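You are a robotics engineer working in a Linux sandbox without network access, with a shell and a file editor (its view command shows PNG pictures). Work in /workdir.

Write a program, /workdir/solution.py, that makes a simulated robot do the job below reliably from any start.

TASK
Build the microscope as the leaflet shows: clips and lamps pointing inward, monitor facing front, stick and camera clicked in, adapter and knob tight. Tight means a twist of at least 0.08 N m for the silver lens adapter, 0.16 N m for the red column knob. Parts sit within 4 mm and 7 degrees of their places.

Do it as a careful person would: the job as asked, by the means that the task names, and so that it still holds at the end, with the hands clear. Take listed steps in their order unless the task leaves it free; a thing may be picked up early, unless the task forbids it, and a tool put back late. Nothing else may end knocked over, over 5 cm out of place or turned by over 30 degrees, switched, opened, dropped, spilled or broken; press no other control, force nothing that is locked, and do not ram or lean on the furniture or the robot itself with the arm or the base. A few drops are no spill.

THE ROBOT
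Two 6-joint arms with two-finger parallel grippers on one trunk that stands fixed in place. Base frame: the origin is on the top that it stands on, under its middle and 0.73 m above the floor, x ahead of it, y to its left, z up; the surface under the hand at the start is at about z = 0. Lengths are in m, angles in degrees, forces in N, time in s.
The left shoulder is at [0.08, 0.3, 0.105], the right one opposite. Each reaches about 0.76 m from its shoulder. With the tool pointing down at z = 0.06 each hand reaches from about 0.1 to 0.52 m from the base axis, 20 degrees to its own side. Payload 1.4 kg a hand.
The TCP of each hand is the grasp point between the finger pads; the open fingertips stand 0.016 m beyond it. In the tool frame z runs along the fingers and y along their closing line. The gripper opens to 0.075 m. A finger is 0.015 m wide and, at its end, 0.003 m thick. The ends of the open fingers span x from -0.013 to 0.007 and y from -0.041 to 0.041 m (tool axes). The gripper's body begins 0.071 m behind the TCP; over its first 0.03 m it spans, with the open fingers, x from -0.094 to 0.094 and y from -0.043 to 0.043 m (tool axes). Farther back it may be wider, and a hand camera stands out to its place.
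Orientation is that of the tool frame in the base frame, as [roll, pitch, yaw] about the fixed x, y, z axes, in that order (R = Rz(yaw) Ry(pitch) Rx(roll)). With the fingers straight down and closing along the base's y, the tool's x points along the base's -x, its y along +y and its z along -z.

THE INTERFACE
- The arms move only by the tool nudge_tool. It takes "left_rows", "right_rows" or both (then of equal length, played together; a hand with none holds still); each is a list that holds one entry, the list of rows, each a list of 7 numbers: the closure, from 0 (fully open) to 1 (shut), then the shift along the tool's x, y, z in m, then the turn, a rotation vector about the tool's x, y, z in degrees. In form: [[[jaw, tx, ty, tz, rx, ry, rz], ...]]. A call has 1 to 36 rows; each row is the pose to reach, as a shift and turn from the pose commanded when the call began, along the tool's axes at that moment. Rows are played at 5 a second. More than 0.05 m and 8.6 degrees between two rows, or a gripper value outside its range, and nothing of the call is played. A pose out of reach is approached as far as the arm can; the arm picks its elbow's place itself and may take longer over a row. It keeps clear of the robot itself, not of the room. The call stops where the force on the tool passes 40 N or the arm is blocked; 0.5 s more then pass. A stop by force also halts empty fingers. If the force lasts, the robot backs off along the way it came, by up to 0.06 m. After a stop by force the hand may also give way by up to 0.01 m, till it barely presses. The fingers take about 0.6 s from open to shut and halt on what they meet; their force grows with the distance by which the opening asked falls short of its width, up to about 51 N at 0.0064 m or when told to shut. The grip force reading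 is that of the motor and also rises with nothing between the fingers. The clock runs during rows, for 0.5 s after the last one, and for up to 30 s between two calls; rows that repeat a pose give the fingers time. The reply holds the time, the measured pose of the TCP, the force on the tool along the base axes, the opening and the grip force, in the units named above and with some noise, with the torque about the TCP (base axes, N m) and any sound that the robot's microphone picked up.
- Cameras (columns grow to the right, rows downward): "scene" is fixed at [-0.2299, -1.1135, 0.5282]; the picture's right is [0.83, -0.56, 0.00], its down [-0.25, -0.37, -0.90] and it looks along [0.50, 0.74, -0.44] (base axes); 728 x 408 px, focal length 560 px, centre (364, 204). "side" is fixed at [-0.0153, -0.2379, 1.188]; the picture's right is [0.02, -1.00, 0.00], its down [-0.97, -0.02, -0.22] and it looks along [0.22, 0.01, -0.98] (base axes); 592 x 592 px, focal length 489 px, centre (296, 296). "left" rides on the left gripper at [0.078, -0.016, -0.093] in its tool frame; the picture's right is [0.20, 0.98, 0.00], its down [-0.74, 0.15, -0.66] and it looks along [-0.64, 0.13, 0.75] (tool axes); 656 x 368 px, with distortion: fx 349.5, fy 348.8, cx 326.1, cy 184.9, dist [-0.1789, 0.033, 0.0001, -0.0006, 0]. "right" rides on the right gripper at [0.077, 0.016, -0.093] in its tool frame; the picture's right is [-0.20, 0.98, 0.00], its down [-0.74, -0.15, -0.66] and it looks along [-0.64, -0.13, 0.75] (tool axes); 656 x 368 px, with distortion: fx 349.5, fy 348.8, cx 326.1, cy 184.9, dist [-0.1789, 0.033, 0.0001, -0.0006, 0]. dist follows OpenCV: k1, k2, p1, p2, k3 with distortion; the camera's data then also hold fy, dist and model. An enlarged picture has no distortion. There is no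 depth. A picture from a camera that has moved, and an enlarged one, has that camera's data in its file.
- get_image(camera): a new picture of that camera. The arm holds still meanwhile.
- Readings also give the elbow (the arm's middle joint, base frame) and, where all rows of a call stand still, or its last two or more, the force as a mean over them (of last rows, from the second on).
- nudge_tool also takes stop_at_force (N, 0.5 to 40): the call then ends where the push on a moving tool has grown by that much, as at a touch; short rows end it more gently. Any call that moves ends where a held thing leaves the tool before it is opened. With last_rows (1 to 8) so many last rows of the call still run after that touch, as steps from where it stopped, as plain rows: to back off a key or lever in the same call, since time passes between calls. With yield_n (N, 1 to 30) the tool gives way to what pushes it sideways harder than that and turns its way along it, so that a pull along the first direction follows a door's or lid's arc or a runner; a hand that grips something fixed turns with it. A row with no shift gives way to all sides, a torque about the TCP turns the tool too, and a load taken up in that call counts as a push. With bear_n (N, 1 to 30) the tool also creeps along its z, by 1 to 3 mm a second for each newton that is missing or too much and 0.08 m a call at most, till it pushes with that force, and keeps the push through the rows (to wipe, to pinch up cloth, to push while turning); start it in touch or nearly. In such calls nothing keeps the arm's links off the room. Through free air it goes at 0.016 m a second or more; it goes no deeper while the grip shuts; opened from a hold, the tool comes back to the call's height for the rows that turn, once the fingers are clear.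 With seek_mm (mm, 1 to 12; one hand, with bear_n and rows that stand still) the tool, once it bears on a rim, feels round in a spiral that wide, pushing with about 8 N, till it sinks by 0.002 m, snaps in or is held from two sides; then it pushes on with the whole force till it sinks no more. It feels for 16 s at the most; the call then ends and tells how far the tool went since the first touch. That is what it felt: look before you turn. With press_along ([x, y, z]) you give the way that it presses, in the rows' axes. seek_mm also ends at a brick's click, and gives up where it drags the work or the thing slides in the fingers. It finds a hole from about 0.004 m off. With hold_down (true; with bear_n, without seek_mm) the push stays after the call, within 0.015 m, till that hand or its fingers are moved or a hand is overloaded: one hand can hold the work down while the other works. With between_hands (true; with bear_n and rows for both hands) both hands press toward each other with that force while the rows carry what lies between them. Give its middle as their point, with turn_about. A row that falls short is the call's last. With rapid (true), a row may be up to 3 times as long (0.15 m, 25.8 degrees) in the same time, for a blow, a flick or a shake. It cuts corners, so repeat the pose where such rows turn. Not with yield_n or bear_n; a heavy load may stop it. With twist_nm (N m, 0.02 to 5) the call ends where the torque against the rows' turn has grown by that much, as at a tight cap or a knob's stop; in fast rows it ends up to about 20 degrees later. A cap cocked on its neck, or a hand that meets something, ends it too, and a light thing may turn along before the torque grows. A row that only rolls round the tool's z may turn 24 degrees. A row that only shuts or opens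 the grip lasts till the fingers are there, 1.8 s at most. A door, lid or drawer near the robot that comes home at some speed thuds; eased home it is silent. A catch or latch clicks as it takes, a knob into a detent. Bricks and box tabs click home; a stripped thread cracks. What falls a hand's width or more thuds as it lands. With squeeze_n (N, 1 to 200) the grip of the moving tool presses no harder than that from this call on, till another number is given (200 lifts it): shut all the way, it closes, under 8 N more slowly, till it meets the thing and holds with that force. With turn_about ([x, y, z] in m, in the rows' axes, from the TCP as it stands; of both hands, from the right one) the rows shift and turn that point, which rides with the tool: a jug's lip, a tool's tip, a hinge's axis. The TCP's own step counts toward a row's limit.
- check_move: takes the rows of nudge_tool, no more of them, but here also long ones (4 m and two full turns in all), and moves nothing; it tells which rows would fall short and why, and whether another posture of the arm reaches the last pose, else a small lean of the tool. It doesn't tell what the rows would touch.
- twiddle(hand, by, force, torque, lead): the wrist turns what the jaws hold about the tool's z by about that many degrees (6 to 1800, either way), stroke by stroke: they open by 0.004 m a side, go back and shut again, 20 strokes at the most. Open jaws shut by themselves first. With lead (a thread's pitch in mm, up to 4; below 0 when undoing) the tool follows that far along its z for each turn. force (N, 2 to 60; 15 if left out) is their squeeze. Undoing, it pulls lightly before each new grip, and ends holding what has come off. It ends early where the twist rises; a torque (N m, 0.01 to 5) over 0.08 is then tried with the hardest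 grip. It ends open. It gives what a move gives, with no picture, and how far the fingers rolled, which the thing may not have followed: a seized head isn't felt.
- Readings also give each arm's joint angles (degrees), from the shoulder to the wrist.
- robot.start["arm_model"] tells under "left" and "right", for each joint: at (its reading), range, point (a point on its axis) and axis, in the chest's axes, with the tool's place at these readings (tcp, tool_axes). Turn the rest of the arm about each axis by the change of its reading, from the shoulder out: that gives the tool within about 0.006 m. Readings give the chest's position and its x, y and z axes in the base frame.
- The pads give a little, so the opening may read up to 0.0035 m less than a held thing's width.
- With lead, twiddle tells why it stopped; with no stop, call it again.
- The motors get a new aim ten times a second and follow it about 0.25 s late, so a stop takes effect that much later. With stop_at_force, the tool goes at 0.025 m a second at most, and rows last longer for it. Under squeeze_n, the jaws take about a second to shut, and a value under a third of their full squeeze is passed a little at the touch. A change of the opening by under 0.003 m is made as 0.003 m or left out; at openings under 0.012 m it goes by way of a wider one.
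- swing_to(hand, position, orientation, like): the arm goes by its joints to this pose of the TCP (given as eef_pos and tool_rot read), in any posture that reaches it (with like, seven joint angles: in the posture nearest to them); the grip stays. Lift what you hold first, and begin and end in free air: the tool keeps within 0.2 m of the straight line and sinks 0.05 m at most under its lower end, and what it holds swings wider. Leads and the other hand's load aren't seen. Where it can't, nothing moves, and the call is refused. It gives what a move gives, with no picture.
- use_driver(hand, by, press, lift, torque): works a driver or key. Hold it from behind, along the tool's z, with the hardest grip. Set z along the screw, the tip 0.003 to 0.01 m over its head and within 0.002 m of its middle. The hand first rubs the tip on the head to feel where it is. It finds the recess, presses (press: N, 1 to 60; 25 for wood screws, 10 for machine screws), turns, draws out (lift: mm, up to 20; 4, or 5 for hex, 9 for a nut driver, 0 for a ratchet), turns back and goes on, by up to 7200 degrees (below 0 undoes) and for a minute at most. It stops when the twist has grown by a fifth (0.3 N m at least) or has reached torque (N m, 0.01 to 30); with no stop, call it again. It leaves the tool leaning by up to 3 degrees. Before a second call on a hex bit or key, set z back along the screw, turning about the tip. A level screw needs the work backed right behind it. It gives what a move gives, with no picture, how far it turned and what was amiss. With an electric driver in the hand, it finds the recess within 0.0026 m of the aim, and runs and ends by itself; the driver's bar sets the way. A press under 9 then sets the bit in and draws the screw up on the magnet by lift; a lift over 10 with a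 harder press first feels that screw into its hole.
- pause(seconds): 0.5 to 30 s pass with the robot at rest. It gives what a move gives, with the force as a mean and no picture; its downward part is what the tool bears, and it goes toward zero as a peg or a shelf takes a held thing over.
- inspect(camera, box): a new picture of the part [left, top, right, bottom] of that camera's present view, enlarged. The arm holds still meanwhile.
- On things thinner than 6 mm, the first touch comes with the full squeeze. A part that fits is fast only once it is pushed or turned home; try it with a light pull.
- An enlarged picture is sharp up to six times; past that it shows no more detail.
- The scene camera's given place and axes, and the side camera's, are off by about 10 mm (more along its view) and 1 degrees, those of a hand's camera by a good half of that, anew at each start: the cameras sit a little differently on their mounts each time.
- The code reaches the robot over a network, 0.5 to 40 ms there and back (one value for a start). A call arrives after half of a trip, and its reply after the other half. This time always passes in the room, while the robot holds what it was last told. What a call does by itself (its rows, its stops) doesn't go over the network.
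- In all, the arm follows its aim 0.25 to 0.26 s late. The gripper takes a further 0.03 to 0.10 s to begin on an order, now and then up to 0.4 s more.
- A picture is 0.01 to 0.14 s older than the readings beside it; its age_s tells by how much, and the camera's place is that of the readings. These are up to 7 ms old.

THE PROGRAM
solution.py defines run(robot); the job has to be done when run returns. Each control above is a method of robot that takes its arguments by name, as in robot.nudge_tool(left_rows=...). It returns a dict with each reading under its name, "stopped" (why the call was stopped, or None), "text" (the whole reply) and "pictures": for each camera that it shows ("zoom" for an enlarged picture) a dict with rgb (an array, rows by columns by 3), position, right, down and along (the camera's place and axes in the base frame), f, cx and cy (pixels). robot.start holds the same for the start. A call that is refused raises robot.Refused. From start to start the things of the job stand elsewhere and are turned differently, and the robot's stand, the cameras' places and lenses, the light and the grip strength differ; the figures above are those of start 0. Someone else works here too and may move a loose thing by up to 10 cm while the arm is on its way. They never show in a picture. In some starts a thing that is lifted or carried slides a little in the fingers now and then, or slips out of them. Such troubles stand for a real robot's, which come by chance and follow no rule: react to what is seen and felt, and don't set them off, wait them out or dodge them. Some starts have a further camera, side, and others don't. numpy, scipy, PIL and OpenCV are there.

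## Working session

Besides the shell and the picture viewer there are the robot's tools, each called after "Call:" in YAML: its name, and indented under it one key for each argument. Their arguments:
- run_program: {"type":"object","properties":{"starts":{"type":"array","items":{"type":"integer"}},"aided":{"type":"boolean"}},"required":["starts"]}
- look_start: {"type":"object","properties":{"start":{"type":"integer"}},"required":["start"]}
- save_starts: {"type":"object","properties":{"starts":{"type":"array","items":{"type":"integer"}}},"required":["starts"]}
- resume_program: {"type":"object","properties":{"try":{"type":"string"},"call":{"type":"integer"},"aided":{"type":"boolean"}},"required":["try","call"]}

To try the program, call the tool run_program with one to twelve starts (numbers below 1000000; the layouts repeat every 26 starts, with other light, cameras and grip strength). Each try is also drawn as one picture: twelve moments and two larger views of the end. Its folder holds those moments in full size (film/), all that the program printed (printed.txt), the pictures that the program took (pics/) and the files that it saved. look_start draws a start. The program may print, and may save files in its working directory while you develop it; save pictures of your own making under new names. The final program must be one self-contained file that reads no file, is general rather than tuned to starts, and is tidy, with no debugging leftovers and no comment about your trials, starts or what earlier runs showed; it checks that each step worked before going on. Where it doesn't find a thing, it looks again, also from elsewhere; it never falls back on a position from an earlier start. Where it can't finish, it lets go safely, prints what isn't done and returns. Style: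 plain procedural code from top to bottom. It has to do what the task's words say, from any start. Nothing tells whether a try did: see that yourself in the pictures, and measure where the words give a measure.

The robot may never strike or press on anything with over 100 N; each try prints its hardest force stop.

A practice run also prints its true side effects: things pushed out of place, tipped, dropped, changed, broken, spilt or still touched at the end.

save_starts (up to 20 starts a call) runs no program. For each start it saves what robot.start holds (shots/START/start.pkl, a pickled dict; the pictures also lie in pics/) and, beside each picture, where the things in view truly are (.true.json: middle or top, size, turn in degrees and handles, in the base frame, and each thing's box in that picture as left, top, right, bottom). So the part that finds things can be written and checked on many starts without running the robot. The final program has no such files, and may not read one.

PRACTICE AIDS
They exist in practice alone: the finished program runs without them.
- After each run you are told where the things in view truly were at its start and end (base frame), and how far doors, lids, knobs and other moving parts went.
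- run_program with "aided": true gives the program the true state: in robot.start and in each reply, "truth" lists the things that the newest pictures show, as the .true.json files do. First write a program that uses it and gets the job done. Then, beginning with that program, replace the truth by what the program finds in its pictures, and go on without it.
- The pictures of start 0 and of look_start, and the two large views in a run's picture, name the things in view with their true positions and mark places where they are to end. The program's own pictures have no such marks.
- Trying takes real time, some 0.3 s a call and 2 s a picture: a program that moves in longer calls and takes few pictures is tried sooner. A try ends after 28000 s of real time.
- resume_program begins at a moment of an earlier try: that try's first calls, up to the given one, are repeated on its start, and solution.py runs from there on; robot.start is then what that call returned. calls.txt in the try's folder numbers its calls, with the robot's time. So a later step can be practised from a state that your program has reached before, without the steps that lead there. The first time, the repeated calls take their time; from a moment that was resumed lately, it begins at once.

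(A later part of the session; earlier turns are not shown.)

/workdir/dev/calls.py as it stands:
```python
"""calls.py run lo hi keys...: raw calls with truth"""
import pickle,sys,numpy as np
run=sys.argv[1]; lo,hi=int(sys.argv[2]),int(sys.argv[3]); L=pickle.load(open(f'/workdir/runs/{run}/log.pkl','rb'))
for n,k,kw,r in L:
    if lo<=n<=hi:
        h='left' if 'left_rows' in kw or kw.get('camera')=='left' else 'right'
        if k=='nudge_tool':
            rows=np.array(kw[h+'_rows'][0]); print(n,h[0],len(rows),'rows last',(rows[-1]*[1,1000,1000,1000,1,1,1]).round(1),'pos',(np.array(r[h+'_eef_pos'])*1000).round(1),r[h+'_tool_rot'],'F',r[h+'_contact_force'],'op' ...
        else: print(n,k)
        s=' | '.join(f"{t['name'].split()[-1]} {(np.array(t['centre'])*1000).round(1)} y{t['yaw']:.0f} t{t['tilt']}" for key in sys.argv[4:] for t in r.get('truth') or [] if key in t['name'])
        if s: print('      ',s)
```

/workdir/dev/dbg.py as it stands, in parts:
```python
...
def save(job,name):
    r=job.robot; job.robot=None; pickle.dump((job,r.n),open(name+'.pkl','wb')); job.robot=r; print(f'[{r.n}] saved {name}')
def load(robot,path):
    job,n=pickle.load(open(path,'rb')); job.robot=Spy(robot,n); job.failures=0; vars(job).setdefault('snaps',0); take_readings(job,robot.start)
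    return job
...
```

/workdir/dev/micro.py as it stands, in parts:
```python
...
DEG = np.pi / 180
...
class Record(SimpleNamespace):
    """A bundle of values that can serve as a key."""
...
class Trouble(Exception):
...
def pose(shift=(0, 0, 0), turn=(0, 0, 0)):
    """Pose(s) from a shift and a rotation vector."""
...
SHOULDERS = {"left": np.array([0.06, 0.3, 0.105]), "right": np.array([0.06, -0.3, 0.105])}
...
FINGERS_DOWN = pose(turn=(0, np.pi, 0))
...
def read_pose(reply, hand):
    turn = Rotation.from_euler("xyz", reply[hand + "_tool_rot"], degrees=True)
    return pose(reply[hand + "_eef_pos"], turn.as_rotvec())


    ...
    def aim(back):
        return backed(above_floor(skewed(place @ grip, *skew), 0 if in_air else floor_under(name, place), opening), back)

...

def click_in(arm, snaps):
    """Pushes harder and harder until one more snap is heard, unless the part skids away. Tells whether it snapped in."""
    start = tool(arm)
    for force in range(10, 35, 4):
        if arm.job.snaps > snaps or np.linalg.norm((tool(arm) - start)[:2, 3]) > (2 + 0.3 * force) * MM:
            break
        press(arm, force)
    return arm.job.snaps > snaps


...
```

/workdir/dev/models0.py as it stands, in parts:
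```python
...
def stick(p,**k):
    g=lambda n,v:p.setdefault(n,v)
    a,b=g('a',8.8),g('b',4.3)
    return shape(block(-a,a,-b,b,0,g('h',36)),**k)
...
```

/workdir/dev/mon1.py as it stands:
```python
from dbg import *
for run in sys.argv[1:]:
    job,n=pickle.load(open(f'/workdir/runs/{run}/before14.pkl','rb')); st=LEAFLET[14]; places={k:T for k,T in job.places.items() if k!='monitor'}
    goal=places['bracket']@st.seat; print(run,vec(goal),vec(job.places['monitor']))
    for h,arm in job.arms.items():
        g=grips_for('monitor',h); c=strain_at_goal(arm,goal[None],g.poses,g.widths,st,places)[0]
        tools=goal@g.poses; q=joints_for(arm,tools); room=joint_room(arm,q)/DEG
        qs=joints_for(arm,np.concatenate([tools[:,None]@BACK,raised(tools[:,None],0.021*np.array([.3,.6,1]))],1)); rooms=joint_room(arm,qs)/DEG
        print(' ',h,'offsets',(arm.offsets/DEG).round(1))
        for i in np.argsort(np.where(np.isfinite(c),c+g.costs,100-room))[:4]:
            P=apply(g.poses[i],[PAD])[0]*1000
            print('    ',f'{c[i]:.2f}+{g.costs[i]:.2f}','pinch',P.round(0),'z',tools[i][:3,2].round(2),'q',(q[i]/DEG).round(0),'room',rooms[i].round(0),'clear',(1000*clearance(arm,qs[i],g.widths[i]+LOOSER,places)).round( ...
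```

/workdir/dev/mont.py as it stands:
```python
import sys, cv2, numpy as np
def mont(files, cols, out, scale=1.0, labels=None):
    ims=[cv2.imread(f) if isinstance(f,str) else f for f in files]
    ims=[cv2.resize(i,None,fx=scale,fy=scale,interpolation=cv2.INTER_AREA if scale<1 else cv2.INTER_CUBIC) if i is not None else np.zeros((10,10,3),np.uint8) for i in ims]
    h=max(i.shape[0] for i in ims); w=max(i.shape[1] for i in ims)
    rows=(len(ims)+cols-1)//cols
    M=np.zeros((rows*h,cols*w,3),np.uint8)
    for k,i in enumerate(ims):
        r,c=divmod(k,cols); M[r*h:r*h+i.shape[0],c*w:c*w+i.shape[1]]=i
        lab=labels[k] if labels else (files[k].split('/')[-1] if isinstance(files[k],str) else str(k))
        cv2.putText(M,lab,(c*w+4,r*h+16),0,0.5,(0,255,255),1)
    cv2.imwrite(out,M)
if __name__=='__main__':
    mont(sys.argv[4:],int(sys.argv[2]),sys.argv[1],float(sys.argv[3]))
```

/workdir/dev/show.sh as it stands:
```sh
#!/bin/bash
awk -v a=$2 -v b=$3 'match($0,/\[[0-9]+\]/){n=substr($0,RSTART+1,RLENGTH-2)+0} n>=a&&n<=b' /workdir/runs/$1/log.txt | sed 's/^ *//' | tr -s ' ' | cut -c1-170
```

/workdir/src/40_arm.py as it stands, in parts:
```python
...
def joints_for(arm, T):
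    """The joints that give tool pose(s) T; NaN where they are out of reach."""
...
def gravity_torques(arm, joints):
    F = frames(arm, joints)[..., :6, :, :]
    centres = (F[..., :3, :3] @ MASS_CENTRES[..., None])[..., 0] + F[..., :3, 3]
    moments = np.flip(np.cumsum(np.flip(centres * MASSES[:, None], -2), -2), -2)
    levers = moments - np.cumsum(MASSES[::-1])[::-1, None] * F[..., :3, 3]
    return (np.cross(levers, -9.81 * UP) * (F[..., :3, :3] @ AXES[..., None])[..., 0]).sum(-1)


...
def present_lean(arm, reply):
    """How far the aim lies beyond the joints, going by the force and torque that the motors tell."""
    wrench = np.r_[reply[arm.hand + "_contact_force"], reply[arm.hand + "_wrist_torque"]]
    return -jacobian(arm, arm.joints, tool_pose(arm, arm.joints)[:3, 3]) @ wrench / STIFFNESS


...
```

```bash
cd /workdir/dev; python3 mon1.py 034_start12 034_start13 034_start37 2>&1 | tr -s ' ' | cut -c1-220
```

```text
034_start12 [ 333.44 -414.46 173.73 2.5 -0. -0.11] [ 375.99 -715.77 4.74 0.01 0.01 -22.34]
 left offsets [ 0.1 0.4 -0. 0.3 0.2 -0.1]
 0.00+0.20 pinch [ 0. 42. 50.] z [-0. -1. 0.06] q [ -61. 58. -44. -108. 29. -3.] room [19. 29. 37. 17. 15. 13.] clear [ 8. 8. 7. 12. 14. 14.] tq [14. 6.8 1.6]
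 0.00+0.40 pinch [ 0. 47. 70.] z [-0. -1. 0.06] q [ -61. 57. -47. -104. 29. -3.] room [16. 27. 36. 14. 12. 9.] clear [18. 20. 20. 17. 16. 15.] tq [13.9 6.8 1.6]
 0.00+0.40 pinch [ 0. 47. 55.] z [-0. -1. 0.06] q [ -61. 56. -42. -108. 29. -3.] room [21. 30. 39. 19. 17. 15.] clear [14. 13. 13. 19. 19. 18.] tq [13.9 6.8 1.6]
 0.00+0.40 pinch [ 0. 47. 70.] z [-0. -0.99 0.17] q [ -61. 56. -40. -118. 29. -6.] room [23. 33. 41. 22. 21. 19.] clear [ 8. 20. 20. 8. 8. 6.] tq [13.9 6.8 1.6]
 right offsets [ 0.2 -0.2 -0.1 -1.4 0.8 -2. ]
 inf+0.15 pinch [ 0. -42. 50.] z [-0. -0.78 -0.62] q [-10. 1. -2. -11. 51. 74.] room [ 7. 1. -5. 5. 4. 2.] clear [-3. 8. 20. 3. 10. 18.] tq [5.4 5.3 0.3]
 inf+0.17 pinch [ 0. -42. 72.] z [-0. -0.94 -0.35] q [ -3. 1. 2. -10. 70. 83.] room [ 5. -5. -15. 4. 2. 0.] clear [-17. -16. -3. -15. -10. -2.] tq [5.3 5.2 0.2]
 inf+0.14 pinch [ 0. -42. 30.] z [-0. -0.55 -0.83] q [-19. 4. -7. -9. 32. 67.] room [ 5. 0. -5. 3. 2. -0.] clear [ 6. 20. 20. 12. 18. 20.] tq [5.9 5.3 0.3]
 inf+0.15 pinch [ 0. -42. 50.] z [-0. -0.71 -0.7 ] q [-13. 2. -6. -9. 44. 72.] room [ 5. -0. -6. 3. 2. -0.] clear [11. 20. 20. 18. 20. 20.] tq [5.5 5.3 0.3]
034_start13 [ 334.67 -414.06 173.73 2.5 0.01 0.38] [ 215.41 -113.74 0. 0. 0. 105. ]
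 left offsets [-0.4 0.1 0.3 0.4 -1. 2.8]
 0.00+0.20 pinch [ 0. 42. 50.] z [ 0.01 -1. 0.06] q [ -61. 57. -42. -109. 28. -3.] room [21. 30. 39. 19. 18. 16.] clear [ 8. 8. 7. 12. 14. 14.] tq [13.9 6.8 1.6]
 0.04+0.20 pinch [ 0. 42. 72.] z [ 0.01 -1. 0.06] q [ -61. 57. -48. -103. 28. -3.] room [14. 26. 35. 12. 10. 7.] clear [13. 20. 20. 12. 10. 10.] tq [13.9 6.8 1.6]
 0.00+0.40 pinch [ 0. 47. 55.] z [ 0.01 -1. 0.06] q [ -61. 55. -40. -109. 28. -3.] room [23. 32. 40. 21. 20. 17.] clear [14. 13. 13. 19. 19. 18.] tq [13.8 6.8 1.6]
 0.00+0.40 pinch [ 0. 47. 70.] z [ 0.01 -1. 0.06] q [ -61. 55. -44. -105. 28. -3.] room [19. 29. 37. 17. 15. 12.] clear [18. 20. 20. 17. 16. 15.] tq [13.8 6.8 1.6]
 right offsets [-0.3 -0.1 -0.1 -1.7 -1.7 -1.3]
 inf+0.15 pinch [ 0. -42. 50.] z [ 0.01 -0.78 -0.62] q [ -9. 1. -2. -11. 51. 75.] room [ 6. 0. -6. 5. 3. 1.] clear [-3. 8. 20. 3. 10. 18.] tq [5.4 5.3 0.3]
 inf+0.14 pinch [ 0. -42. 30.] z [ 0. -0.55 -0.83] q [-18. 4. -7. -9. 32. 68.] room [ 5. 0. -5. 3. 2. -1.] clear [ 6. 20. 20. 12. 18. 20.] tq [5.9 5.3 0.3]
 inf+0.15 pinch [ 0. -42. 50.] z [ 0. -0.71 -0.7 ] q [-12. 2. -5. -9. 44. 72.] room [ 4. -1. -7. 3. 1. -1.] clear [11. 20. 20. 18. 20. 20.] tq [5.6 5.3 0.3]
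 inf+0.17 pinch [ 0. -42. 72.] z [ 0.01 -0.94 -0.35] q [-2. 1. 2. -9. 69. 84.] room [ 4. -6. -16. 3. 1. -1.] clear [-17. -16. -3. -15. -10. -2.] tq [5.4 5.2 0.1]
034_start37 [ 384.75 -413.27 173.73 2.5 0.01 0.36] [ 436.41 -751.48 5.03 0.16 -0.03 -31.78]
 left offsets [ 0.4 0. 0.1 -0. 1. 1.2]
 inf+0.20 pinch [ 0. 42. 30.] z [ 0.01 -0.99 0.17] q [ -57. 69. -55. -115. 32. -7.] room [ 8. 21. 31. 6. 4. 1.] clear [-1. -2. -3. -1. 0. 1.] tq [14.7 6.8 1.6]
 inf+0.40 pinch [ 0. 47. 55.] z [ 0.01 -0.99 0.17] q [ -57. 68. -58. -111. 32. -7.] room [ 5. 19. 29. 2. -1. -6.] clear [6. 8. 7. 8. 9. 9.] tq [14.6 6.7 1.6]
 inf+0.20 pinch [ 0. 42. 50.] z [ 0.01 -0.99 0.17] q [ -57. 70. -63. -109. 32. -7.] room [ 0. 17. 28. -3. -8. -57.] clear tq [14.7 6.7 1.6]
 inf+0.40 pinch [ 0. 47. 70.] z [ 0.01 -0.99 0.17] q [ -57. 70. -66. -105. 32. -7.] room [ -3. 16. 27. -9. -57. -57.] clear tq [14.6 6.7 1.6]
 right offsets [-0.3 0.1 0.6 1.2 -1.4 0.6]
 inf+0.15 pinch [ 0. -42. 50.] z [ 0. -0.78 -0.62] q [ -8. 11. -12. -8. 51. 77.] room [ 6. 0. -6. 5. 3. 1.] clear [-3. 8. 20. 3. 10. 18.] tq [6.6 5.2 0.3]
 inf+0.17 pinch [ 0. -42. 72.] z [ 0.01 -0.94 -0.35] q [-1. 11. -8. -6. 69. 85.] room [ 5. -5. -14. 3. 2. -0.] clear [-17. -16. -3. -15. -10. -2.] tq [6.6 5.2 0.1]
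 inf+0.14 pinch [ 0. -42. 30.] z [ 0. -0.55 -0.83] q [-16. 13. -17. -6. 32. 70.] room [ 4. -0. -6. 3. 1. -1.] clear [ 6. 20. 20. 12. 18. 20.] tq [7. 5.2 0.3]
 inf+0.15 pinch [ 0. -42. 50.] z [ 0. -0.71 -0.7 ] q [-11. 12. -16. -6. 44. 75.] room [ 4. -1. -7. 3. 1. -1.] clear [11. 20. 20. 18. 20. 20.] tq [6.7 5.2 0.3]
```

```bash
cd /workdir/dev; cat > db1.py <<'E'
from dbg import *
import glob
rows=[]
for run in sorted(glob.glob('/workdir/runs/034_*')):
    L=pickle.load(open(run+'/log.pkl','rb')); A={h:Record(foot=pose(SHOULDERS[h]),hand=h) for h in SHOULDERS}; aim={}; prev={}
    for n,k,kw,r in L:
        if k!='nudge_tool': continue
        h='left' if 'left_rows' in kw else 'right'; R=np.array(kw[h+'_rows'][0]); P=read_pose(r,h); q=joints_for(A[h],P)
        if h not in aim: aim[h]=None
        if aim[h] is None and h not in prev: aim[h]=pose((0.397,0.2953 if h=='left' else -0.2952,0.122))@FINGERS_DOWN
        if r['stopped']: aim[h]=P
        elif 'out of reach' in r['text'] : aim[h]=None
        elif aim[h] is not None:
            aim[h]=aim[h]@pose(R[-1,1:4],R[-1,4:]*DEG); qa=joints_for(A[h],aim[h])
            if h in prev and np.abs(R[-1,1:]).max()>0: rows.append((int(run.split('start')[1]),n,h=='left',r[h+'_opening']*1000,R[-1,0],*q,*(qa-q),*(q-prev[h]),*gravity_torques(A[h],q),*r[h+'_contact_force']))
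        prev[h]=q
rows=np.array(rows,float); np.save('/workdir/tmp/db.npy',rows); print(rows.shape)
for s,lo,hi in ((14,925,975),):
    for r in rows[(rows[:,0]==s)&(rows[:,1]>lo)&(rows[:,1]<hi)]: print(int(r[1]),int(r[2]),r[3].round(),'q',(r[5:11]/DEG).round(1),'lead',(r[11:17]/DEG).round(2),'tq',r[24].round(1))
E
python3 db1.py | tr -s ' ' | cut -c1-200; grep -n "does not get" ../runs/034_*/log.txt | cut -c1-150
```

```text
(4307, 32)
928 0 30.0 q [ 25.3 37.6 -40.4 -8. -66.3 71.3] lead [ 0.73 -2.27 4.6 -3.48 0.79 0.74] tq 10.4
930 0 30.0 q [-70.8 -21.9 8.4 -45.5 -2.3 2.3] lead [-1.89 -1.82 2.51 -2.17 -1.99 -0.42] tq 2.8
931 1 14.0 q [-59.5 58.5 -52.2 -98.4 31.4 1.1] lead [-0.68 1.18 -0.9 -0.78 0.56 0.09] tq 14.0
934 1 14.0 q [ -60.2 58.8 -51.7 -100. 30.5 1.1] lead [-0.61 0.82 0.5 -0.3 -0.17 0.24] tq 14.0
935 1 14.0 q [ -60.2 58.7 -51.3 -100.3 30.3 1.1] lead [-0.53 0.15 0.41 0.75 0.08 0.21] tq 14.0
936 1 14.0 q [ -60.2 58.7 -51.2 -100.5 30.5 1.1] lead [-0.34 0.11 0.3 1.27 0.41 0.23] tq 14.0
937 1 14.0 q [ -60.2 58.6 -50.6 -101.2 30.4 1.1] lead [-0.48 0.21 -0.55 2.49 0.44 0.23] tq 14.0
940 1 14.0 q [ -59.8 58.8 -51. -100.4 32.5 1. ] lead [-0.25 1.84 -2.16 2.71 1.25 0.11] tq 14.0
941 1 14.0 q [-59.7 60.4 -54.2 -98.6 33.2 1. ] lead [-0.34 0.99 -0.86 1.18 1.27 0.04] tq 14.1
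942 1 14.0 q [-59.9 60.2 -54. -98.6 33.2 1. ] lead [-0.43 0.34 0.11 -0.04 1.34 0. ] tq 14.1
943 1 14.0 q [-59.8 60.3 -53. -99.4 33.4 1. ] lead [-0.22 -0.07 -0.04 -0.34 1.17 -0.04] tq 14.1
944 1 14.0 q [-59.7 60.3 -53. -99.6 33.4 0.9] lead [-0.29 -0.54 -0.05 -0.54 1.11 -0.01] tq 14.1
945 1 14.0 q [-59.8 60.4 -53.2 -99.4 33.5 0.9] lead [-0.43 -1.08 0.26 -0.94 1.04 -0.01] tq 14.1
946 1 14.0 q [-59.8 60.1 -52.6 -99.9 33.2 0.7] lead [-0.36 -1.35 -0.2 -0.85 0.75 0.17] tq 14.1
948 1 14.0 q [-59.9 60.1 -52.9 -99.4 32.7 0.8] lead [-0.32 -2.09 -0.39 0.42 -0.37 0.65] tq 14.1
951 1 14.0 q [-60.3 62.6 -61.1 -90.1 31.6 4.3] lead [-0.21 -0.94 -1.67 1.45 1.03 -0.06] tq 14.2
952 1 14.0 q [-60.2 63.3 -63.2 -88.4 31.6 4.3] lead [ 0.03 -1.63 -0.71 0.86 2.14 -0.73] tq 14.2
953 1 14.0 q [-60.1 63.1 -62.8 -88.8 31.8 4.2] lead [ 0.16 -2.12 -0.46 0.4 3.07 -1.3 ] tq 14.2
954 1 14.0 q [-60. 63. -62.4 -89.4 32.4 3.7] lead [ 0.14 -2.16 -0.59 1.06 3.43 -1.34] tq 14.2
955 1 14.0 q [-60. 63. -62.3 -89.7 32.5 3.5] lead [ 0.11 -2.21 -0.72 2.19 3.67 -1.19] tq 14.2
956 1 14.0 q [-60. 63. -62.3 -89.6 32.5 3.5] lead [ 0.11 -2.25 -0.76 2.75 3.91 -1.17] tq 14.2
957 1 14.0 q [-60. 62.8 -61.8 -90. 32.5 3.5] lead [ 0.11 -2.07 -1.28 3.65 4.14 -1.12] tq 14.2
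960 1 14.0 q [-59.9 62.6 -61.6 -90. 32.5 3.5] lead [ 0.22 -1.71 -2.87 4.8 4.11 -1.22] tq 14.2
961 1 14.0 q [-59.9 63. -62.6 -89.1 32.5 3.5] lead [ 0.2 -1.85 -2.84 4.96 4.16 -1.16] tq 14.2
962 1 14.0 q [-59.9 62.5 -61.9 -89.1 32.4 3.9] lead [ 0.2 -1.75 -2.32 4.78 4.27 -1.47] tq 14.2
963 1 14.0 q [-59.5 62.7 -63.3 -87. 32.5 3.6] lead [-0.15 -1.42 -1.74 2.63 4.25 -1.58] tq 14.2
964 1 14.0 q [-59.6 62.5 -62.6 -87.8 32.7 3.2] lead [-0.44 -1.86 -1. 1.23 4.06 -1.31] tq 14.2
965 1 14.0 q [-59.8 62.5 -62.4 -87.9 32.6 3.3] lead [-0.42 -1.49 -0.48 0.07 4.01 -0.76] tq 14.2
966 1 14.0 q [-59.7 62.1 -61.2 -89.2 32.8 3.1] lead [-0.48 -1.1 -1.69 0.36 3.83 -0.63] tq 14.2
969 1 14.0 q [-59.4 60.3 -56.8 -93.3 33.2 2.3] lead [-0.22 -2.13 -0.38 0.55 3.69 -1.22] tq 14.1
970 1 14.0 q [-59.3 63. -62.5 -88.1 33.2 3. ] lead [-0.09 -0.59 0.44 3. 5.03 -1.01] tq 14.2
971 1 14.0 q [-59.5 63.1 -62.4 -87.5 33.4 3.5] lead [-0.08 1.75 1.14 10.1 3.8 -0.72] tq 14.2
973 1 14.0 q [-59.4 62.7 -61.2 -88.3 32.6 3.6] lead [ 0.02 2.25 0.78 5.67 0.21 -0.14] tq 14.2
974 1 14.0 q [-59.3 60.1 -53.8 -94.8 32.5 2.7] lead [ 0.15 2.92 0.08 6.14 2.01 -0.43] tq 14.1
../runs/034_start12/log.txt:650:[725] >> Straightening the first clip: the hand does not get to its place.
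../runs/034_start12/log.txt:664:    raise Trouble("the hand does not get to its place")
../runs/034_start12/log.txt:940:[1122] >> Fitting the monitor: the hand does not get to its place.
../runs/034_start12/log.txt:953:    raise Trouble("the hand does not get to its place")
../runs/034_start12/log.txt:1172:[1232] >> Straightening the first clip: the hand does not get to its place.
../runs/034_start12/log.txt:1186:    raise Trouble("the hand does not get to its place")
../runs/034_start14/log.txt:742:[946] >> Fitting the monitor: the hand does not get to its place.
../runs/034_start14/log.txt:755:    raise Trouble("the hand does not get to its place")
../runs/034_start16/log.txt:580:[715] >> Fitting the knob: the hand does not get to its place.
../runs/034_start16/log.txt:594:    raise Trouble("the hand does not get to its place")
../runs/034_start16/log.txt:771:[1001] >> Fitting the monitor: the hand does not get to its place.
../runs/034_start16/log.txt:784:    raise Trouble("the hand does not get to its place")
```

```bash
cd /workdir/dev; cat > db2.py <<'E'
from dbg import *
import glob
rows=[]
for run in sorted(glob.glob('/workdir/runs/03[24]_*')):
    L=pickle.load(open(run+'/log.pkl','rb')); A={h:Record(foot=pose(SHOULDERS[h]),hand=h) for h in SHOULDERS}; prev={}
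    for n,k,kw,r in L:
        if k!='nudge_tool': continue
        h='left' if 'left_rows' in kw else 'right'; R=np.array(kw[h+'_rows'][0]); q=joints_for(A[h],read_pose(r,h)); A[h].joints=q
        if h in prev and np.linalg.norm(R[-1,1:4])>0.025 and not r['stopped'] and 'out of' not in r['text'] and len(R)<36 and 'stop_at_force' not in kw and len(R)>4:
            rows.append((int(run.split('start')[1]),n,*(q-prev[h]),*present_lean(A[h],r),*gravity_torques(A[h],q)))
        prev[h]=q
R=np.array(rows); R=R[np.isfinite(R).all(1)]; print(R.shape)
for j in range(6):
    dq,lean,tq=R[:,2+j]/DEG,R[:,8+j]/DEG,np.abs(R[:,14+j] if j else R[:,15]); print('joint',j)
    edges=np.percentile(tq,[0,20,40,60,80,92,97,100])
    for a,b in zip(edges,edges[1:]):
        k=(tq>=a)&(tq<=b)
        print(f'  tq {a:.1f}-{b:.1f} n={k.sum()}',' lean pct 5/25/50/75/95',np.percentile(lean[k],[5,25,50,75,95]).round(2))
E
python3 db2.py | tr -s ' ' | cut -c1-200
```

```text
(2206, 20)
joint 0
 tq 0.0-2.6 n=442 lean pct 5/25/50/75/95 [-0.35 -0.12 0.03 0.16 0.35]
 tq 2.6-4.0 n=442 lean pct 5/25/50/75/95 [-0.38 -0.19 0. 0.18 0.38]
 tq 4.0-6.7 n=442 lean pct 5/25/50/75/95 [-0.46 -0.16 -0.01 0.15 0.41]
 tq 6.7-9.2 n=442 lean pct 5/25/50/75/95 [-0.56 -0.15 0.03 0.21 0.59]
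 tq 9.2-11.0 n=265 lean pct 5/25/50/75/95 [-0.77 -0.24 -0.05 0.22 0.82]
 tq 11.0-12.2 n=110 lean pct 5/25/50/75/95 [-0.96 -0.36 0.02 0.28 1.21]
 tq 12.2-14.2 n=67 lean pct 5/25/50/75/95 [-0.46 0.04 0.38 0.86 1.56]
joint 1
 tq 0.0-2.6 n=442 lean pct 5/25/50/75/95 [-0.28 -0.01 0.09 0.18 0.34]
 tq 2.6-4.0 n=442 lean pct 5/25/50/75/95 [-0.58 -0.2 0.11 0.24 0.45]
 tq 4.0-6.7 n=442 lean pct 5/25/50/75/95 [-0.63 -0.21 0.08 0.23 0.45]
 tq 6.7-9.2 n=442 lean pct 5/25/50/75/95 [-0.75 -0.45 -0.04 0.32 0.53]
 tq 9.2-11.0 n=265 lean pct 5/25/50/75/95 [-1.05 -0.55 -0.1 0.34 0.62]
 tq 11.0-12.2 n=110 lean pct 5/25/50/75/95 [-1.1 -0.69 -0.19 0.24 0.66]
 tq 12.2-14.2 n=67 lean pct 5/25/50/75/95 [-1.19 -0.5 0.02 0.49 1.35]
joint 2
 tq 2.9-5.2 n=442 lean pct 5/25/50/75/95 [-0.93 -0.36 0.11 0.31 0.63]
 tq 5.2-5.3 n=442 lean pct 5/25/50/75/95 [-1.26 -0.63 0.15 0.43 0.8 ]
 tq 5.3-5.6 n=442 lean pct 5/25/50/75/95 [-1.37 -0.72 0.13 0.49 0.83]
 tq 5.6-6.0 n=442 lean pct 5/25/50/75/95 [-1.47 -0.76 0.11 0.56 0.99]
 tq 6.0-6.2 n=265 lean pct 5/25/50/75/95 [-1.22 -0.49 0.27 0.73 1.05]
 tq 6.2-6.5 n=110 lean pct 5/25/50/75/95 [-1.51 -0.61 0.45 0.73 1.15]
 tq 6.5-6.9 n=67 lean pct 5/25/50/75/95 [-1.35 -0.55 0.32 0.68 1.12]
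joint 3
 tq 0.0-0.1 n=442 lean pct 5/25/50/75/95 [-5.61 -1.8 -0.11 0.89 3.07]
 tq 0.1-0.4 n=442 lean pct 5/25/50/75/95 [-6.53 -2.59 -0.21 1.25 3.88]
 tq 0.4-0.7 n=442 lean pct 5/25/50/75/95 [-8.22 -2.49 0.03 1.87 4.79]
 tq 0.7-1.1 n=442 lean pct 5/25/50/75/95 [-9.95 -3.34 0.01 2.19 5.76]
 tq 1.1-1.5 n=265 lean pct 5/25/50/75/95 [-7.02 -2.86 0.91 3.11 5.67]
 tq 1.5-1.5 n=110 lean pct 5/25/50/75/95 [-6.68 -2.9 2.02 4.36 5.5 ]
 tq 1.5-1.7 n=67 lean pct 5/25/50/75/95 [-5.67 -1.54 1.17 2.27 4.41]
joint 4
 tq 0.0-0.0 n=442 lean pct 5/25/50/75/95 [-1.65 -0.78 -0.06 0.76 1.49]
 tq 0.0-0.1 n=442 lean pct 5/25/50/75/95 [-1.96 -0.74 -0.09 0.52 1.36]
 tq 0.1-0.2 n=442 lean pct 5/25/50/75/95 [-1.63 -0.66 -0.07 0.59 1.89]
 tq 0.2-0.3 n=442 lean pct 5/25/50/75/95 [-1.85 -0.78 -0.03 0.64 1.6 ]
 tq 0.3-0.4 n=265 lean pct 5/25/50/75/95 [-1.96 -0.86 0. 0.97 2.13]
 tq 0.4-0.5 n=110 lean pct 5/25/50/75/95 [-1.98 -0.94 0.45 1.14 1.84]
 tq 0.5-0.6 n=67 lean pct 5/25/50/75/95 [-1.78 -0.87 -0.03 0.9 2. ]
joint 5
 tq 0.0-0.0 n=442 lean pct 5/25/50/75/95 [-1.13 -0.31 -0.01 0.33 1. ]
 tq 0.0-0.0 n=472 lean pct 5/25/50/75/95 [-1.23 -0.45 -0.06 0.39 1.14]
 tq 0.0-0.0 n=451 lean pct 5/25/50/75/95 [-1.22 -0.44 0.03 0.45 1.21]
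 tq 0.0-0.0 n=490 lean pct 5/25/50/75/95 [-1.26 -0.43 0. 0.46 1.32]
 tq 0.0-0.0 n=284 lean pct 5/25/50/75/95 [-1.07 -0.29 0.09 0.54 1.48]
 tq 0.0-0.0 n=112 lean pct 5/25/50/75/95 [-1.28 -0.41 -0.02 0.38 1.34]
 tq 0.0-0.0 n=88 lean pct 5/25/50/75/95 [-1.58 -0.62 -0.06 0.59 1.69]
```

```bash
cd /workdir/dev; cat eng.py; python3 eng.py 2>&1 | tr -s ' ' | cut -c1-420 | head -60; python3 - <<'E'
import pickle,glob,collections
c=collections.Counter()
for f in sorted(glob.glob('/workdir/runs/03*/log.pkl')):
    for n,k,kw,r in pickle.load(open(f,'rb')):
        if r.get('heard'): c[str(r['heard'])[:120]]+=1
print(c)
E
```

```text
import re,glob,sys,numpy as np,collections
E=collections.defaultdict(list); S=collections.defaultdict(list)
for f in sorted(glob.glob('/workdir/runs/0*/log.txt')):
    if f.split('/')[-2][:3]<sys.argv[1]: continue
    kind=None; cur=None
    for l in open(f):
        m=re.match(r'===== ([a-z ]+) \d',l)
        if m: kind=m[1]
        m=re.search(r'engage (True|False) \[(.*?)\]',l)
        if m:
            v=np.array(m[2].split(),float); E[kind].append((m[1]=='True',np.hypot(*v[:2]),v[2],f.split('/')[-2])); cur=[]
        m=re.search(r'twist (\S+) \[(.*?)\]',l)
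        if m and cur is not None: cur.append(np.array(m[2].split(),float))
        if ('screw ' in l and 'screw(' not in l or '>>' in l) and cur:
            c=np.array(cur); r=np.hypot(c[:,0],c[:,1]); S[kind].append((f.split('/')[-2],len(c),r[:3].round(1),r[:8].max().round(1),r.max().round(1),c[:4,2],c[-1,2])); cur=None
for k,v in E.items():
    t=np.array([x[1] for x in v if x[0]]); print(k,len(v),'false',sum(not x[0] for x in v),'lateral',np.sort(t)[-6:].round(1),'median',np.median(t).round(1),'least drop',np.sort([x[2] for x in v if x[0]])[-4:])
for k,v in S.items():
    print(k)
    for x in v: print('  ',*x)
Traceback (most recent call last):
 File "/workdir/dev/eng.py", line 4, in <module>
 if f.split('/')[-2][:3]<sys.argv[1]: continue
 ~~~~~~~~^^^
IndexError: list index out of range
Counter({'snap': 28, 'pop': 1})
```

```bash
cd /workdir/dev; python3 eng.py 032 2>&1 | tr -s ' ' | cut -c1-200 | head -60; for r in ../runs/03[24]_*; do echo -n "${r##*/}: "; awk '/===== stick/{f=1} /===== lamp/{f=0} f' $r/log.txt | grep -E "PLAN|engage|click_in|snap|>>" | sed -E 's/^ *\[[0-9]+\] *//; s/PLAN stick//; s/engage True/T/; s/engage False/F/; s/click_in/C/; s/\[ *([-0-9.]+) +([-0-9.]+) +([-0-9.]+) .*\]/(\1,\2,\3)/; s/heard.*/SNAP/' | tr -s ' \n' ' ' | cut -c1-500; echo; done
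```

```text
plate 14 false 0 lateral [1.3 1.4 1.4 1.5 1.8 2.4] median 1.2 least drop [-5.6 -4.5 -4. -3.7]
clip 28 false 0 lateral [2.3 2.4 2.6 2.6 2.8 3. ] median 1.6 least drop [-5.5 -5. -4.4 -3.7]
stick 30 false 3 lateral [1.6 1.7 1.8 1.9 2.6 3.6] median 1.1 least drop [-2.5 -2.3 -2. -2. ]
lamp 31 false 0 lateral [2.9 3.3 3.3 4.1 4.3 4.8] median 2.3 least drop [-6. -5.5 -5.5 -5.2]
long sleeve 15 false 1 lateral [1.5 1.7 1.8 1.9 2. 5. ] median 1.5 least drop [-15. -13.4 -12.8 -12.7]
focus arm 14 false 0 lateral [2. 2. 2.1 2.3 2.4 2.8] median 1.8 least drop [-15.4 -14.4 -12.5 -10.1]
lens 15 false 1 lateral [1.5 1.6 1.9 2. 5.6 6.7] median 1.2 least drop [-8.1 -7.5 -7.3 -7.1]
adapter 14 false 0 lateral [1.3 1.3 1.4 1.6 4.6 5.2] median 1.2 least drop [-4.5 -4.5 -2.4 -2.4]
camera 15 false 2 lateral [1.1 1.3 1.4 1.5 1.5 2.3] median 0.8 least drop [-6.9 -6. -5.6 -5.1]
short sleeve 14 false 1 lateral [1.7 1.9 2.1 2.3 2.7 2.9] median 1.3 least drop [-10.2 -10. -9.9 -8.4]
bracket 14 false 1 lateral [1.8 1.9 2.4 2.8 2.8 2.9] median 1.7 least drop [-15.5 -14.9 -12. -4.1]
knob 14 false 1 lateral [1.2 1.3 1.4 1.5 1.6 2. ] median 1.1 least drop [-5.5 -5.2 -5.1 -4.9]
monitor 15 false 3 lateral [2.5 2.9 3. 3.1 3.6 3.8] median 2.5 least drop [-9.4 -4.7 -4.7 -3.7]
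adapter
 032_start27 30 [0.8 1.2 1.8] 2.5 4.3 [ 0.8 1.2 -1.5 -1.8] -6.0
 032_start36 69 [2.5 2.9 4.3] 4.3 5.2 [0.9 0.9 1.2 0.8] -2.7
 032_start44 65 [1.1 1.7 0.9] 1.7 2.3 [ 0.6 0.6 -0.5 -0.4] -2.5
 032_start6 64 [1. 1.6 0.7] 1.9 3.9 [0.9 0.5 0.5 0.3] -3.4
 032_start7 86 [3.1 0.7 1.5] 3.4 6.9 [3.6 3.6 1.6 1.8] -4.3
 032_start8 58 [1.7 1.8 1.6] 2.3 3.0 [ 1.2 1.1 -0.5 -0.9] -4.1
 034_start12 73 [1.2 1.6 0.5] 2.2 4.1 [1.2 1.2 1.4 0.9] -4.2
 034_start13 60 [1.2 0.9 1.4] 2.9 2.9 [ 1.3 1.5 -0.6 -1.1] -5.2
 034_start14 64 [2.1 1.9 1.1] 2.1 3.5 [ 0.6 1. -0.9 -1.1] -4.0
 034_start16 71 [1.6 2.1 2.6] 2.6 4.8 [ 0.2 0.4 -2.2 -2. ] -4.7
 034_start17 6 [5.7 2.7 8.2] 12.5 12.5 [4. 3.7 4.1 4.9] 6.0
 034_start19 68 [0.4 1.2 2.3] 3.0 3.9 [ 1.1 0.7 -0. -0.5] -4.3
 034_start37 64 [3. 3.7 2.6] 3.7 3.7 [ 0.7 0.6 -0.1 0. ] -4.7
 034_start47 67 [1.1 1.6 1.5] 1.6 2.8 [0.4 0.8 0.6 0.1] -1.7
knob
 032_start27 104 [1. 0.8 1. ] 1.1 2.3 [6.3 6.4 6.9 6.9] 0.4
 032_start36 105 [0.4 0.3 1.2] 2.3 3.1 [7.2 7.3 8.9 8.2] 0.5
 032_start44 104 [0.5 0.3 3.3] 3.3 3.6 [7.1 6.9 9.7 9.1] 1.6
 032_start6 97 [0.9 0.8 0.3] 1.0 1.5 [7. 7. 6.8 6.5] -0.7
 032_start7 96 [2.4 2.6 3. ] 3.1 5.0 [6.3 6.4 5. 4.5] -0.9
 032_start8 90 [0.6 0.9 1.3] 2.2 2.6 [6.4 6.4 5.7 5.2] -0.7
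 034_start12 101 [2.3 2.2 3.5] 3.5 4.3 [5.3 5.2 5.1 4.8] -0.4
 034_start13 109 [1.1 1.3 1. ] 1.3 3.0 [6. 5.9 3.8 3.5] -2.7
 034_start14 104 [0.1 0.3 0.6] 0.7 1.5 [6.6 6.5 5. 5. ] -1.4
 034_start16 101 [1.1 1.7 2.3] 2.9 3.0 [6. 5.9 1.7 1.4] -3.4
 034_start19 104 [1.4 1.5 0.6] 1.5 3.1 [6.4 6.4 5.2 5.2] -2.2
 034_start37 105 [0.7 0.4 4.7] 4.7 4.7 [5.7 6.1 5.9 5.4] -0.1
 034_start47 111 [1.1 1.4 3.6] 3.6 3.9 [6.6 6.3 8.1 7.8] -0.0
032_start11: 
032_start27:  0.16 l+36 0.00 l+44 T (1.,-0.1,-3.3) C False T (0.7,1.,-3.5) C False T (-0.,0.4,-2.5) C False F (-2.2,0.3,0.6) T (0.5,0.3,-3.5) C False T (0.8,1.4,-4.) C False >> Fitting the stick: the stick does not go in. 0.00 l+44 T (-0.7,0.4,-2.) C False T (1.2,0.8,-4.3) C False T (0.3,1.1,-2.5) C False T (0.8,0.9,-2.) C False T (0.8,1.,-3.8) C False T (1.1,1.3,-4.1) C False >> Fitting the stick: the stick does not go in. F (1.2,1.1,2.1) T (-1.2,-3.4,-8.5) 0.20 l+42 T (0.8,0.7,-4.9) SNAP C True 

032_start36:  0.06 l+48 T (0.4,0.3,-3.4) SNAP C True 

032_start44:  0.06 l+48 T (1.2,0.9,-4.) SNAP C True 

032_start6:  0.12 r+0 T (-0.3,1.8,-2.3) SNAP C True 

032_start7:  0.22 r+0 T (-2.6,-0.5,-2.5) C False T (1.4,-1.3,-3.5) SNAP C True 

032_start8:  0.22 r+6 T (-0.5,0.7,-4.9) SNAP C True 

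032_start9: 
034_start12:  0.18 r+0 T (-0.2,1.1,-5.2) SNAP C True 

034_start13:  0.22 r+0 T (0.9,-0.1,-4.) SNAP C True 

034_start14:  0.22 r+0 T (0.5,-0.3,-3.7) SNAP C True 

034_start16:  0.12 r+0 F (0.4,-0.1,-0.8) T (-0.5,1.,-3.1) SNAP C True 

034_start17:  0.22 r+0 T (0.6,-0.5,-3.2) SNAP C True 

034_start19:  0.22 r+0 T (0.8,-0.7,-5.) SNAP C True 

034_start37:  0.06 r+48 T (-1.1,1.,-3.8) SNAP C True 

034_start47:  0.06 l+48 T (0.9,0.9,-4.6) SNAP C True 
```

```bash
cd /workdir/dev; awk '/===== stick/{f=1} /===== lamp/{f=0} f' ../runs/032_start27/log.txt | grep -E "PLAN|engage|click_in|snap|>>|press|load |out of" | tr -s ' ' | cut -c1-170 | (head -24; echo ...; tail -22)
```

```text
 [227] PLAN stick 0.16 l+36
 [237] load True [-0. 0.3 -0. -0. 0. 0. ]
 [241] load True [-0.4 0. -0.1 0. 0.4 -0. ]
 [241] PLAN stick 0.00 l+44
 [244] load True [-0.2 -0. 0.6 0.1 0.6 -0.1]
 [247] load True [-0.6 0.1 0.5 0. 0.8 -0. ]
 [251] engage True [ 1. -0.1 -3.3 0.1 -0.3 -1.2]
 [252] press 10 l tool [316.42 250.64 49.58] q [ 9. 4. 32. -27. 44. 104.] F [0.1, -0.6, 9.3] M [-0.01, 0.03, 0.03] open 17.2 t 514.8
 [253] press 14 l tool [316.63 251.42 48.18] q [ 9. 5. 33. -27. 44. 104.] F [-1.2, -0.1, 13.9] M [-0.03, -0.07, 0.06] open 17.2 t 516.1
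 [254] press 18 l tool [316.73 252.23 47.59] q [ 9. 4. 33. -27. 44. 104.] F [-0.3, -1.8, 18.4] M [0.02, -0.03, 0.11] open 17.2 t 517.4
 [255] press 22 l tool [316.54 252.03 47.1 ] q [ 9. 5. 33. -27. 44. 104.] F [-0.5, -0.5, 21.8] M [-0.07, 0.01, 0.08] open 17.2 t 518.8
 [256] press 26 l tool [315.66 252.54 44.61] q [ 9. 5. 33. -27. 44. 103.] F [-0.2, -2.4, 23.8] M [-0.1, 0.05, 0.11] open 17.2 t 520.1
 [257] press 30 l tool [314.29 252.46 42.82] q [ 9. 5. 33. -27. 43. 103.] F [1.0, -0.9, 27.3] M [-0.14, 0.01, 0.1] open 17.2 t 521.4
 [258] press 34 l tool [314.29 252.57 42.03] q [ 9. 5. 33. -28. 43. 103.] F [1.6, -1.3, 32.4] M [-0.11, 0.02, 0.06] open 17.2 t 522.8
 [258] click_in False
 [261] load True [-0.5 -0.1 0.4 0.1 0.8 -0.1]
 [265] engage True [ 0.7 1. -3.5 -0.1 -0.2 -1.1]
 [266] press 10 l tool [316.62 251.61 49.47] q [ 9. 5. 32. -27. 44. 104.] F [1.3, -1.0, 9.2] M [-0.06, 0.05, 0.06] open 17.2 t 534.2
 [267] press 14 l tool [316.62 252.01 47.98] q [ 9. 5. 33. -27. 44. 104.] F [-1.1, -1.8, 15.9] M [0.01, 0.0, 0.07] open 17.2 t 535.5
 [268] press 18 l tool [316.63 252.22 47.58] q [ 9. 5. 33. -27. 44. 104.] F [2.1, 0.4, 19.9] M [0.0, 0.07, 0.13] open 17.2 t 536.9
 [269] press 22 l tool [316.33 252.62 46.68] q [ 9. 5. 33. -27. 44. 103.] F [1.2, -0.6, 23.2] M [-0.02, 0.1, 0.09] open 17.2 t 538.2
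 [270] press 26 l tool [315.06 252.84 44.2 ] q [ 9. 5. 33. -27. 44. 103.] F [0.7, -1.4, 23.2] M [-0.21, 0.08, 0.13] open 17.2 t 539.5
 [271] press 30 l tool [314.18 252.55 42.51] q [ 9. 5. 33. -28. 44. 103.] F [-0.5, -1.7, 29.2] M [-0.15, 0.05, 0.1] open 17.2 t 540.9
 [272] press 34 l tool [313.99 252.26 41.61] q [ 9. 5. 34. -28. 44. 103.] F [-1.1, -0.8, 32.5] M [-0.26, -0.03, 0.11] open 17.2 t 542.2
...
 [480] press 34 l tool [314.2 252.59 41.22] q [ 9. 5. 33. -28. 43. 102.] F [0.0, -0.9, 32.4] M [-0.25, 0.03, 0.15] open 17.2 t 915.1
 [480] click_in False
[482] >> Fitting the stick: the stick does not go in.
 [486] load True [-0.5 0.1 -1.2 -0. 0.7 0. ]
 [490] load True [-0.3 0.2 -0.1 -0. 0.8 0. ]
 [494] load True [ 1.2 0. -2.9 -0. 0.9 -0. ]
 [497] load True [ 1.4 0.1 -3.1 -0. 0.6 0. ]
 [508] engage False [ 1.2 1.1 2.1 0.1 -0.8 -1.1]
 [511] load True [ 1. 0.2 -1.3 -0. 0.3 0. ]
 [518] load True [-0.3 0.2 0.2 -0. 0.5 0. ]
 [522] load True [-0.2 0. 0.1 -0. 0.7 0. ]
 [526] engage True [-1.2 -3.4 -8.5 -0.9 0.2 -0.5]
 [533] PLAN stick 0.20 l+42
 [544] load True [ 1.1 0.1 -1.2 -0. 1.5 0. ]
 [548] load True [ 1.6 0. -1.8 -0. 2.6 0. ]
 [551] load True [ 1.4 -0. -1.1 0.1 1.3 -0.1]
 [555] load True [ 1.1 0. -1. 0. 0.3 -0. ]
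 [562] engage True [ 0.8 0.7 -4.9 0.4 0.4 -1.1]
 [563] press 10 l tool [317.08 245.41 47.25] q [ 6. 4. 33. -29. 41. 99.] F [1.6, -0.1, 10.4] M [-0.06, 0.01, 0.01] open 17.2 t 1017.9
 [564] heard: snap
 [564] press 14 l tool [316.92 246.1 42.48] q [ 6. 4. 33. -30. 41. 99.] F [-0.1, -0.1, 12.9] M [-0.1, -0.08, 0.03] open 17.2 t 1019.2
 [564] click_in True
```

```bash
cd /workdir/dev; sh show.sh 032_start27 227 252 | cut -c1-150; python3 calls.py 032_start27 236 258 stick | grep -E "stick" | tr -s ' \n' ' ' | cut -c1-1500; python3 - <<'E'
import cv2,glob,numpy as np
from mont import mont
fs=[f for f in sorted(glob.glob('/workdir/runs/032_start27/fits/02[34]*stick.jpg'))][-6:]; print(fs)
mont([cv2.imread(f) for f in fs],3,'/workdir/tmp/a.jpg',0.8)
E
```

```text
[227] l first clip 0.43 d=[-0.6 0.2 -0.2 -0. 0.1 -0.5] err=[-1.2 -1.2 -0.2] tilt=[0. 0.1] yaw=-61.5
[227] l first clip 0.43 d=[-0.5 0.3 -0.2 -0. 0.1 0.1] err=[-1.2 -1.2 -0.2] tilt=[0. 0.1] yaw=-48.9
[227] l first clip 0.43 d=[-0.5 0.4 -0.2 -0. 0.1 -0. ] err=[-1.2 -1.2 -0.2] tilt=[0. 0.1] yaw=-37.0
[227] l first clip 0.43 d=[-0.4 0.5 -0.2 0. 0.1 0.5] err=[-1.2 -1.2 -0.2] tilt=[0. 0.1] yaw=-24.5
[227] l first clip 0.67 d=[-0.2 0.6 -0.4 0.1 0.1 12.8] err=[-1.2 -1.2 -0.4] tilt=[0.1 0.1] yaw=-0.2
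[227] l first clip 0.67 d=[-0.1 0.6 -0.4 0.1 0.1 0.9] err=[-1.2 -1.2 -0.4] tilt=[0.1 0.1] yaw=-0.1
[227] l first clip 0.67 d=[ 0. 0.6 -0.4 0. 0.1 -11.1] err=[-1.2 -1.2 -0.4] tilt=[0. 0.1] yaw=-0.1
[227] l first clip 0.43 d=[ 0.1 0.6 -0.2 0. 0. -0.8] err=[-1.2 -1.2 -0.2] tilt=[0. 0.1] yaw=22.2
[227] l first clip 0.42 d=[ 0.3 0.6 -0.2 0.1 0. 0.2] err=[-1.2 -1.2 -0.2] tilt=[0. 0.] yaw=35.2
[227] l first clip 0.41 d=[ 0.4 0.5 -0.2 0.1 0. -0.2] err=[-1.2 -1.2 -0.2] tilt=[0. 0.1] yaw=46.8
[227] l first clip 0.41 d=[ 0.5 0.4 -0.2 0.1 -0. 0.1] err=[-1.2 -1.2 -0.2] tilt=[0. 0.1] yaw=59.1
[227] CLIP first clip 0.9 true err=[-0.6 -1.1 0. ] tilt=[0. 0.] yaw=-1.0
===== stick 476.8 567
[227] saved before3
[227] PLAN stick 0.16 l+36
[230] l stick 0.68 d=[ 0.7 -5.2 1. -0.2 -0. 0.2] err=[-1.6 1.9 0.8] tilt=[ 0. -0.1] yaw=0.6
[232] l stick 0.60 d=[-0.3 -0.4 0.1 0. 0. 0.2] err=[-1.4 2.3 0.9] tilt=[ 0. -0.1] yaw=0.7
[237] l stick 0.53 d=[ 0.2 1.2 0.3 0.6 -0. 0. ] err=[-0.3 1.3 0.2] tilt=[-0.1 0.3] yaw=-0.4
[237] l stick 0.68 d=[ 0.3 0.4 -0.6 8.4 -0. -0. ] err=[-0.6 2. -0.6] tilt=[-2. 7.9] yaw=-0.4
[237] load True [-0. 0.3 -0. -0. 0. 0. ]
[237] close_on l tool [320.1 396.81 43.43] q [ 8. 6. 29. -30. -36. -98.] F [-0.7, -0.8, 0.3] M [-0.01, -0.03, -0.01] open 17.2 t 490.5
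[240] l holder 0.38 d=[-0.9 2.5 0.2 -0. 0.1 -0.1] 
[240] l holder 0.47 d=[ 2.1 0. -0.1 0. 0. -1.3] 
[241] l stick 0.55 d=[ 0. -0.1 0.4 0.4 0. 0. ] err=[-1.4 1.7 -0.5] tilt=[-1.5 8.3] yaw=-0.4
[241] l stick 0.64 d=[-0.1 1.2 1.4 -9.5 0.1 0. ] err=[-1. 0.6 0.7] tilt=[ 1. -1.3] yaw=-0.4
[241] load True [-0.4 0. -0.1 0. 0.4 -0. ]
[241] PLAN stick 0.00 l+44
[241] saved held3
[244] l stick 0.62 d=[-0.1 -0.2 -0.7 0.2 0.1 0. ] err=[-0.6 -5.1 -0.5] tilt=[-0.5 -0.8] yaw=0.1
[244] l stick 0.62 d=[-0.1 -0.2 -0.7 0.3 0.1 0. ] err=[-0.6 -5.1 -0.5] tilt=[-0.5 -0.9] yaw=0.1
[244] load True [-0.2 -0. 0.6 0.1 0.6 -0.1]
[245] l base 0.55 d=[-1.4 -0.5 1. -0. 0.3 -0. ] 
[247] l stick 0.62 d=[ 0.1 -0.2 0.4 0.1 0.1 0. ] err=[-0.7 -5.2 -0.5] tilt=[ 0.4 -0.5] yaw=0.1
[247] l stick 0.62 d=[ 0. -0.2 0.4 0.3 0.1 0. ] err=[-0.7 -5.2 -0.5] tilt=[ 0.4 -0.6] yaw=0.1
[247] load True [-0.6 0.1 0.5 0. 0.8 -0. ]
[248] l base 0.54 d=[-1.3 -0.7 1.2 -0.1 0.3 -0. ] 
[250] wiped [ 0.3 -1. 7.7 -0.2 -0.3 -1. ] [-3.2, -2.0, 0.6] q [ 9. 4. 32. -26. 44. 104.]
[251] engage True [ 1. -0.1 -3.3 0.1 -0.3 -1.2]
[252] press 10 l tool [316.42 250.64 49.58] q [ 9. 4. 32. -27. 44. 104.] F [0.1, -0.6, 9.3] M [-0.01, 0.03, 0.03] open 17.2 t 514.8
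 stick [319. 400. 32.] y-75 t1 stick [319. 400. 32.] y-75 t1 stick [318. 400. 50.] y-75 t1 stick [318. 400. 60.] y-75 t0 stick [318. 400. 60.] y-75 t0 stick [318. 400. 61.] y-75 t0 stick [300. 265. 126.] y102 t12 stick [319. 248. 47.] y90 t8 stick [319. 248. 47.] y90 t8 stick [319. 248. 46.] y90 t8 stick [316. 247. 47.] y90 t8 stick [316. 247. 47.] y90 t8 stick [316. 247. 47.] y90 t8 stick [316. 246. 43.] y90 t9 stick [317. 246. 42.] y89 t9 stick [317. 245. 41.] y89 t9 stick [317. 245. 40.] y89 t9 stick [317. 245. 39.] y89 t9 stick [317. 245. 39.] y89 t9 stick [317. 245. 39.] y89 t9 stick [317. 245. 39.] y89 t9 stick [317. 245. 39.] y89 t9 stick [317. 245. 39.] y89 t9 
['/workdir/runs/032_start27/fits/0230_stick.jpg', '/workdir/runs/032_start27/fits/0232_stick.jpg', '/workdir/runs/032_start27/fits/0237_stick.jpg', '/workdir/runs/032_start27/fits/0241_stick.jpg', '/workdir/runs/032_start27/fits/0244_stick.jpg', '/workdir/runs/032_start27/fits/0247_stick.jpg']
```

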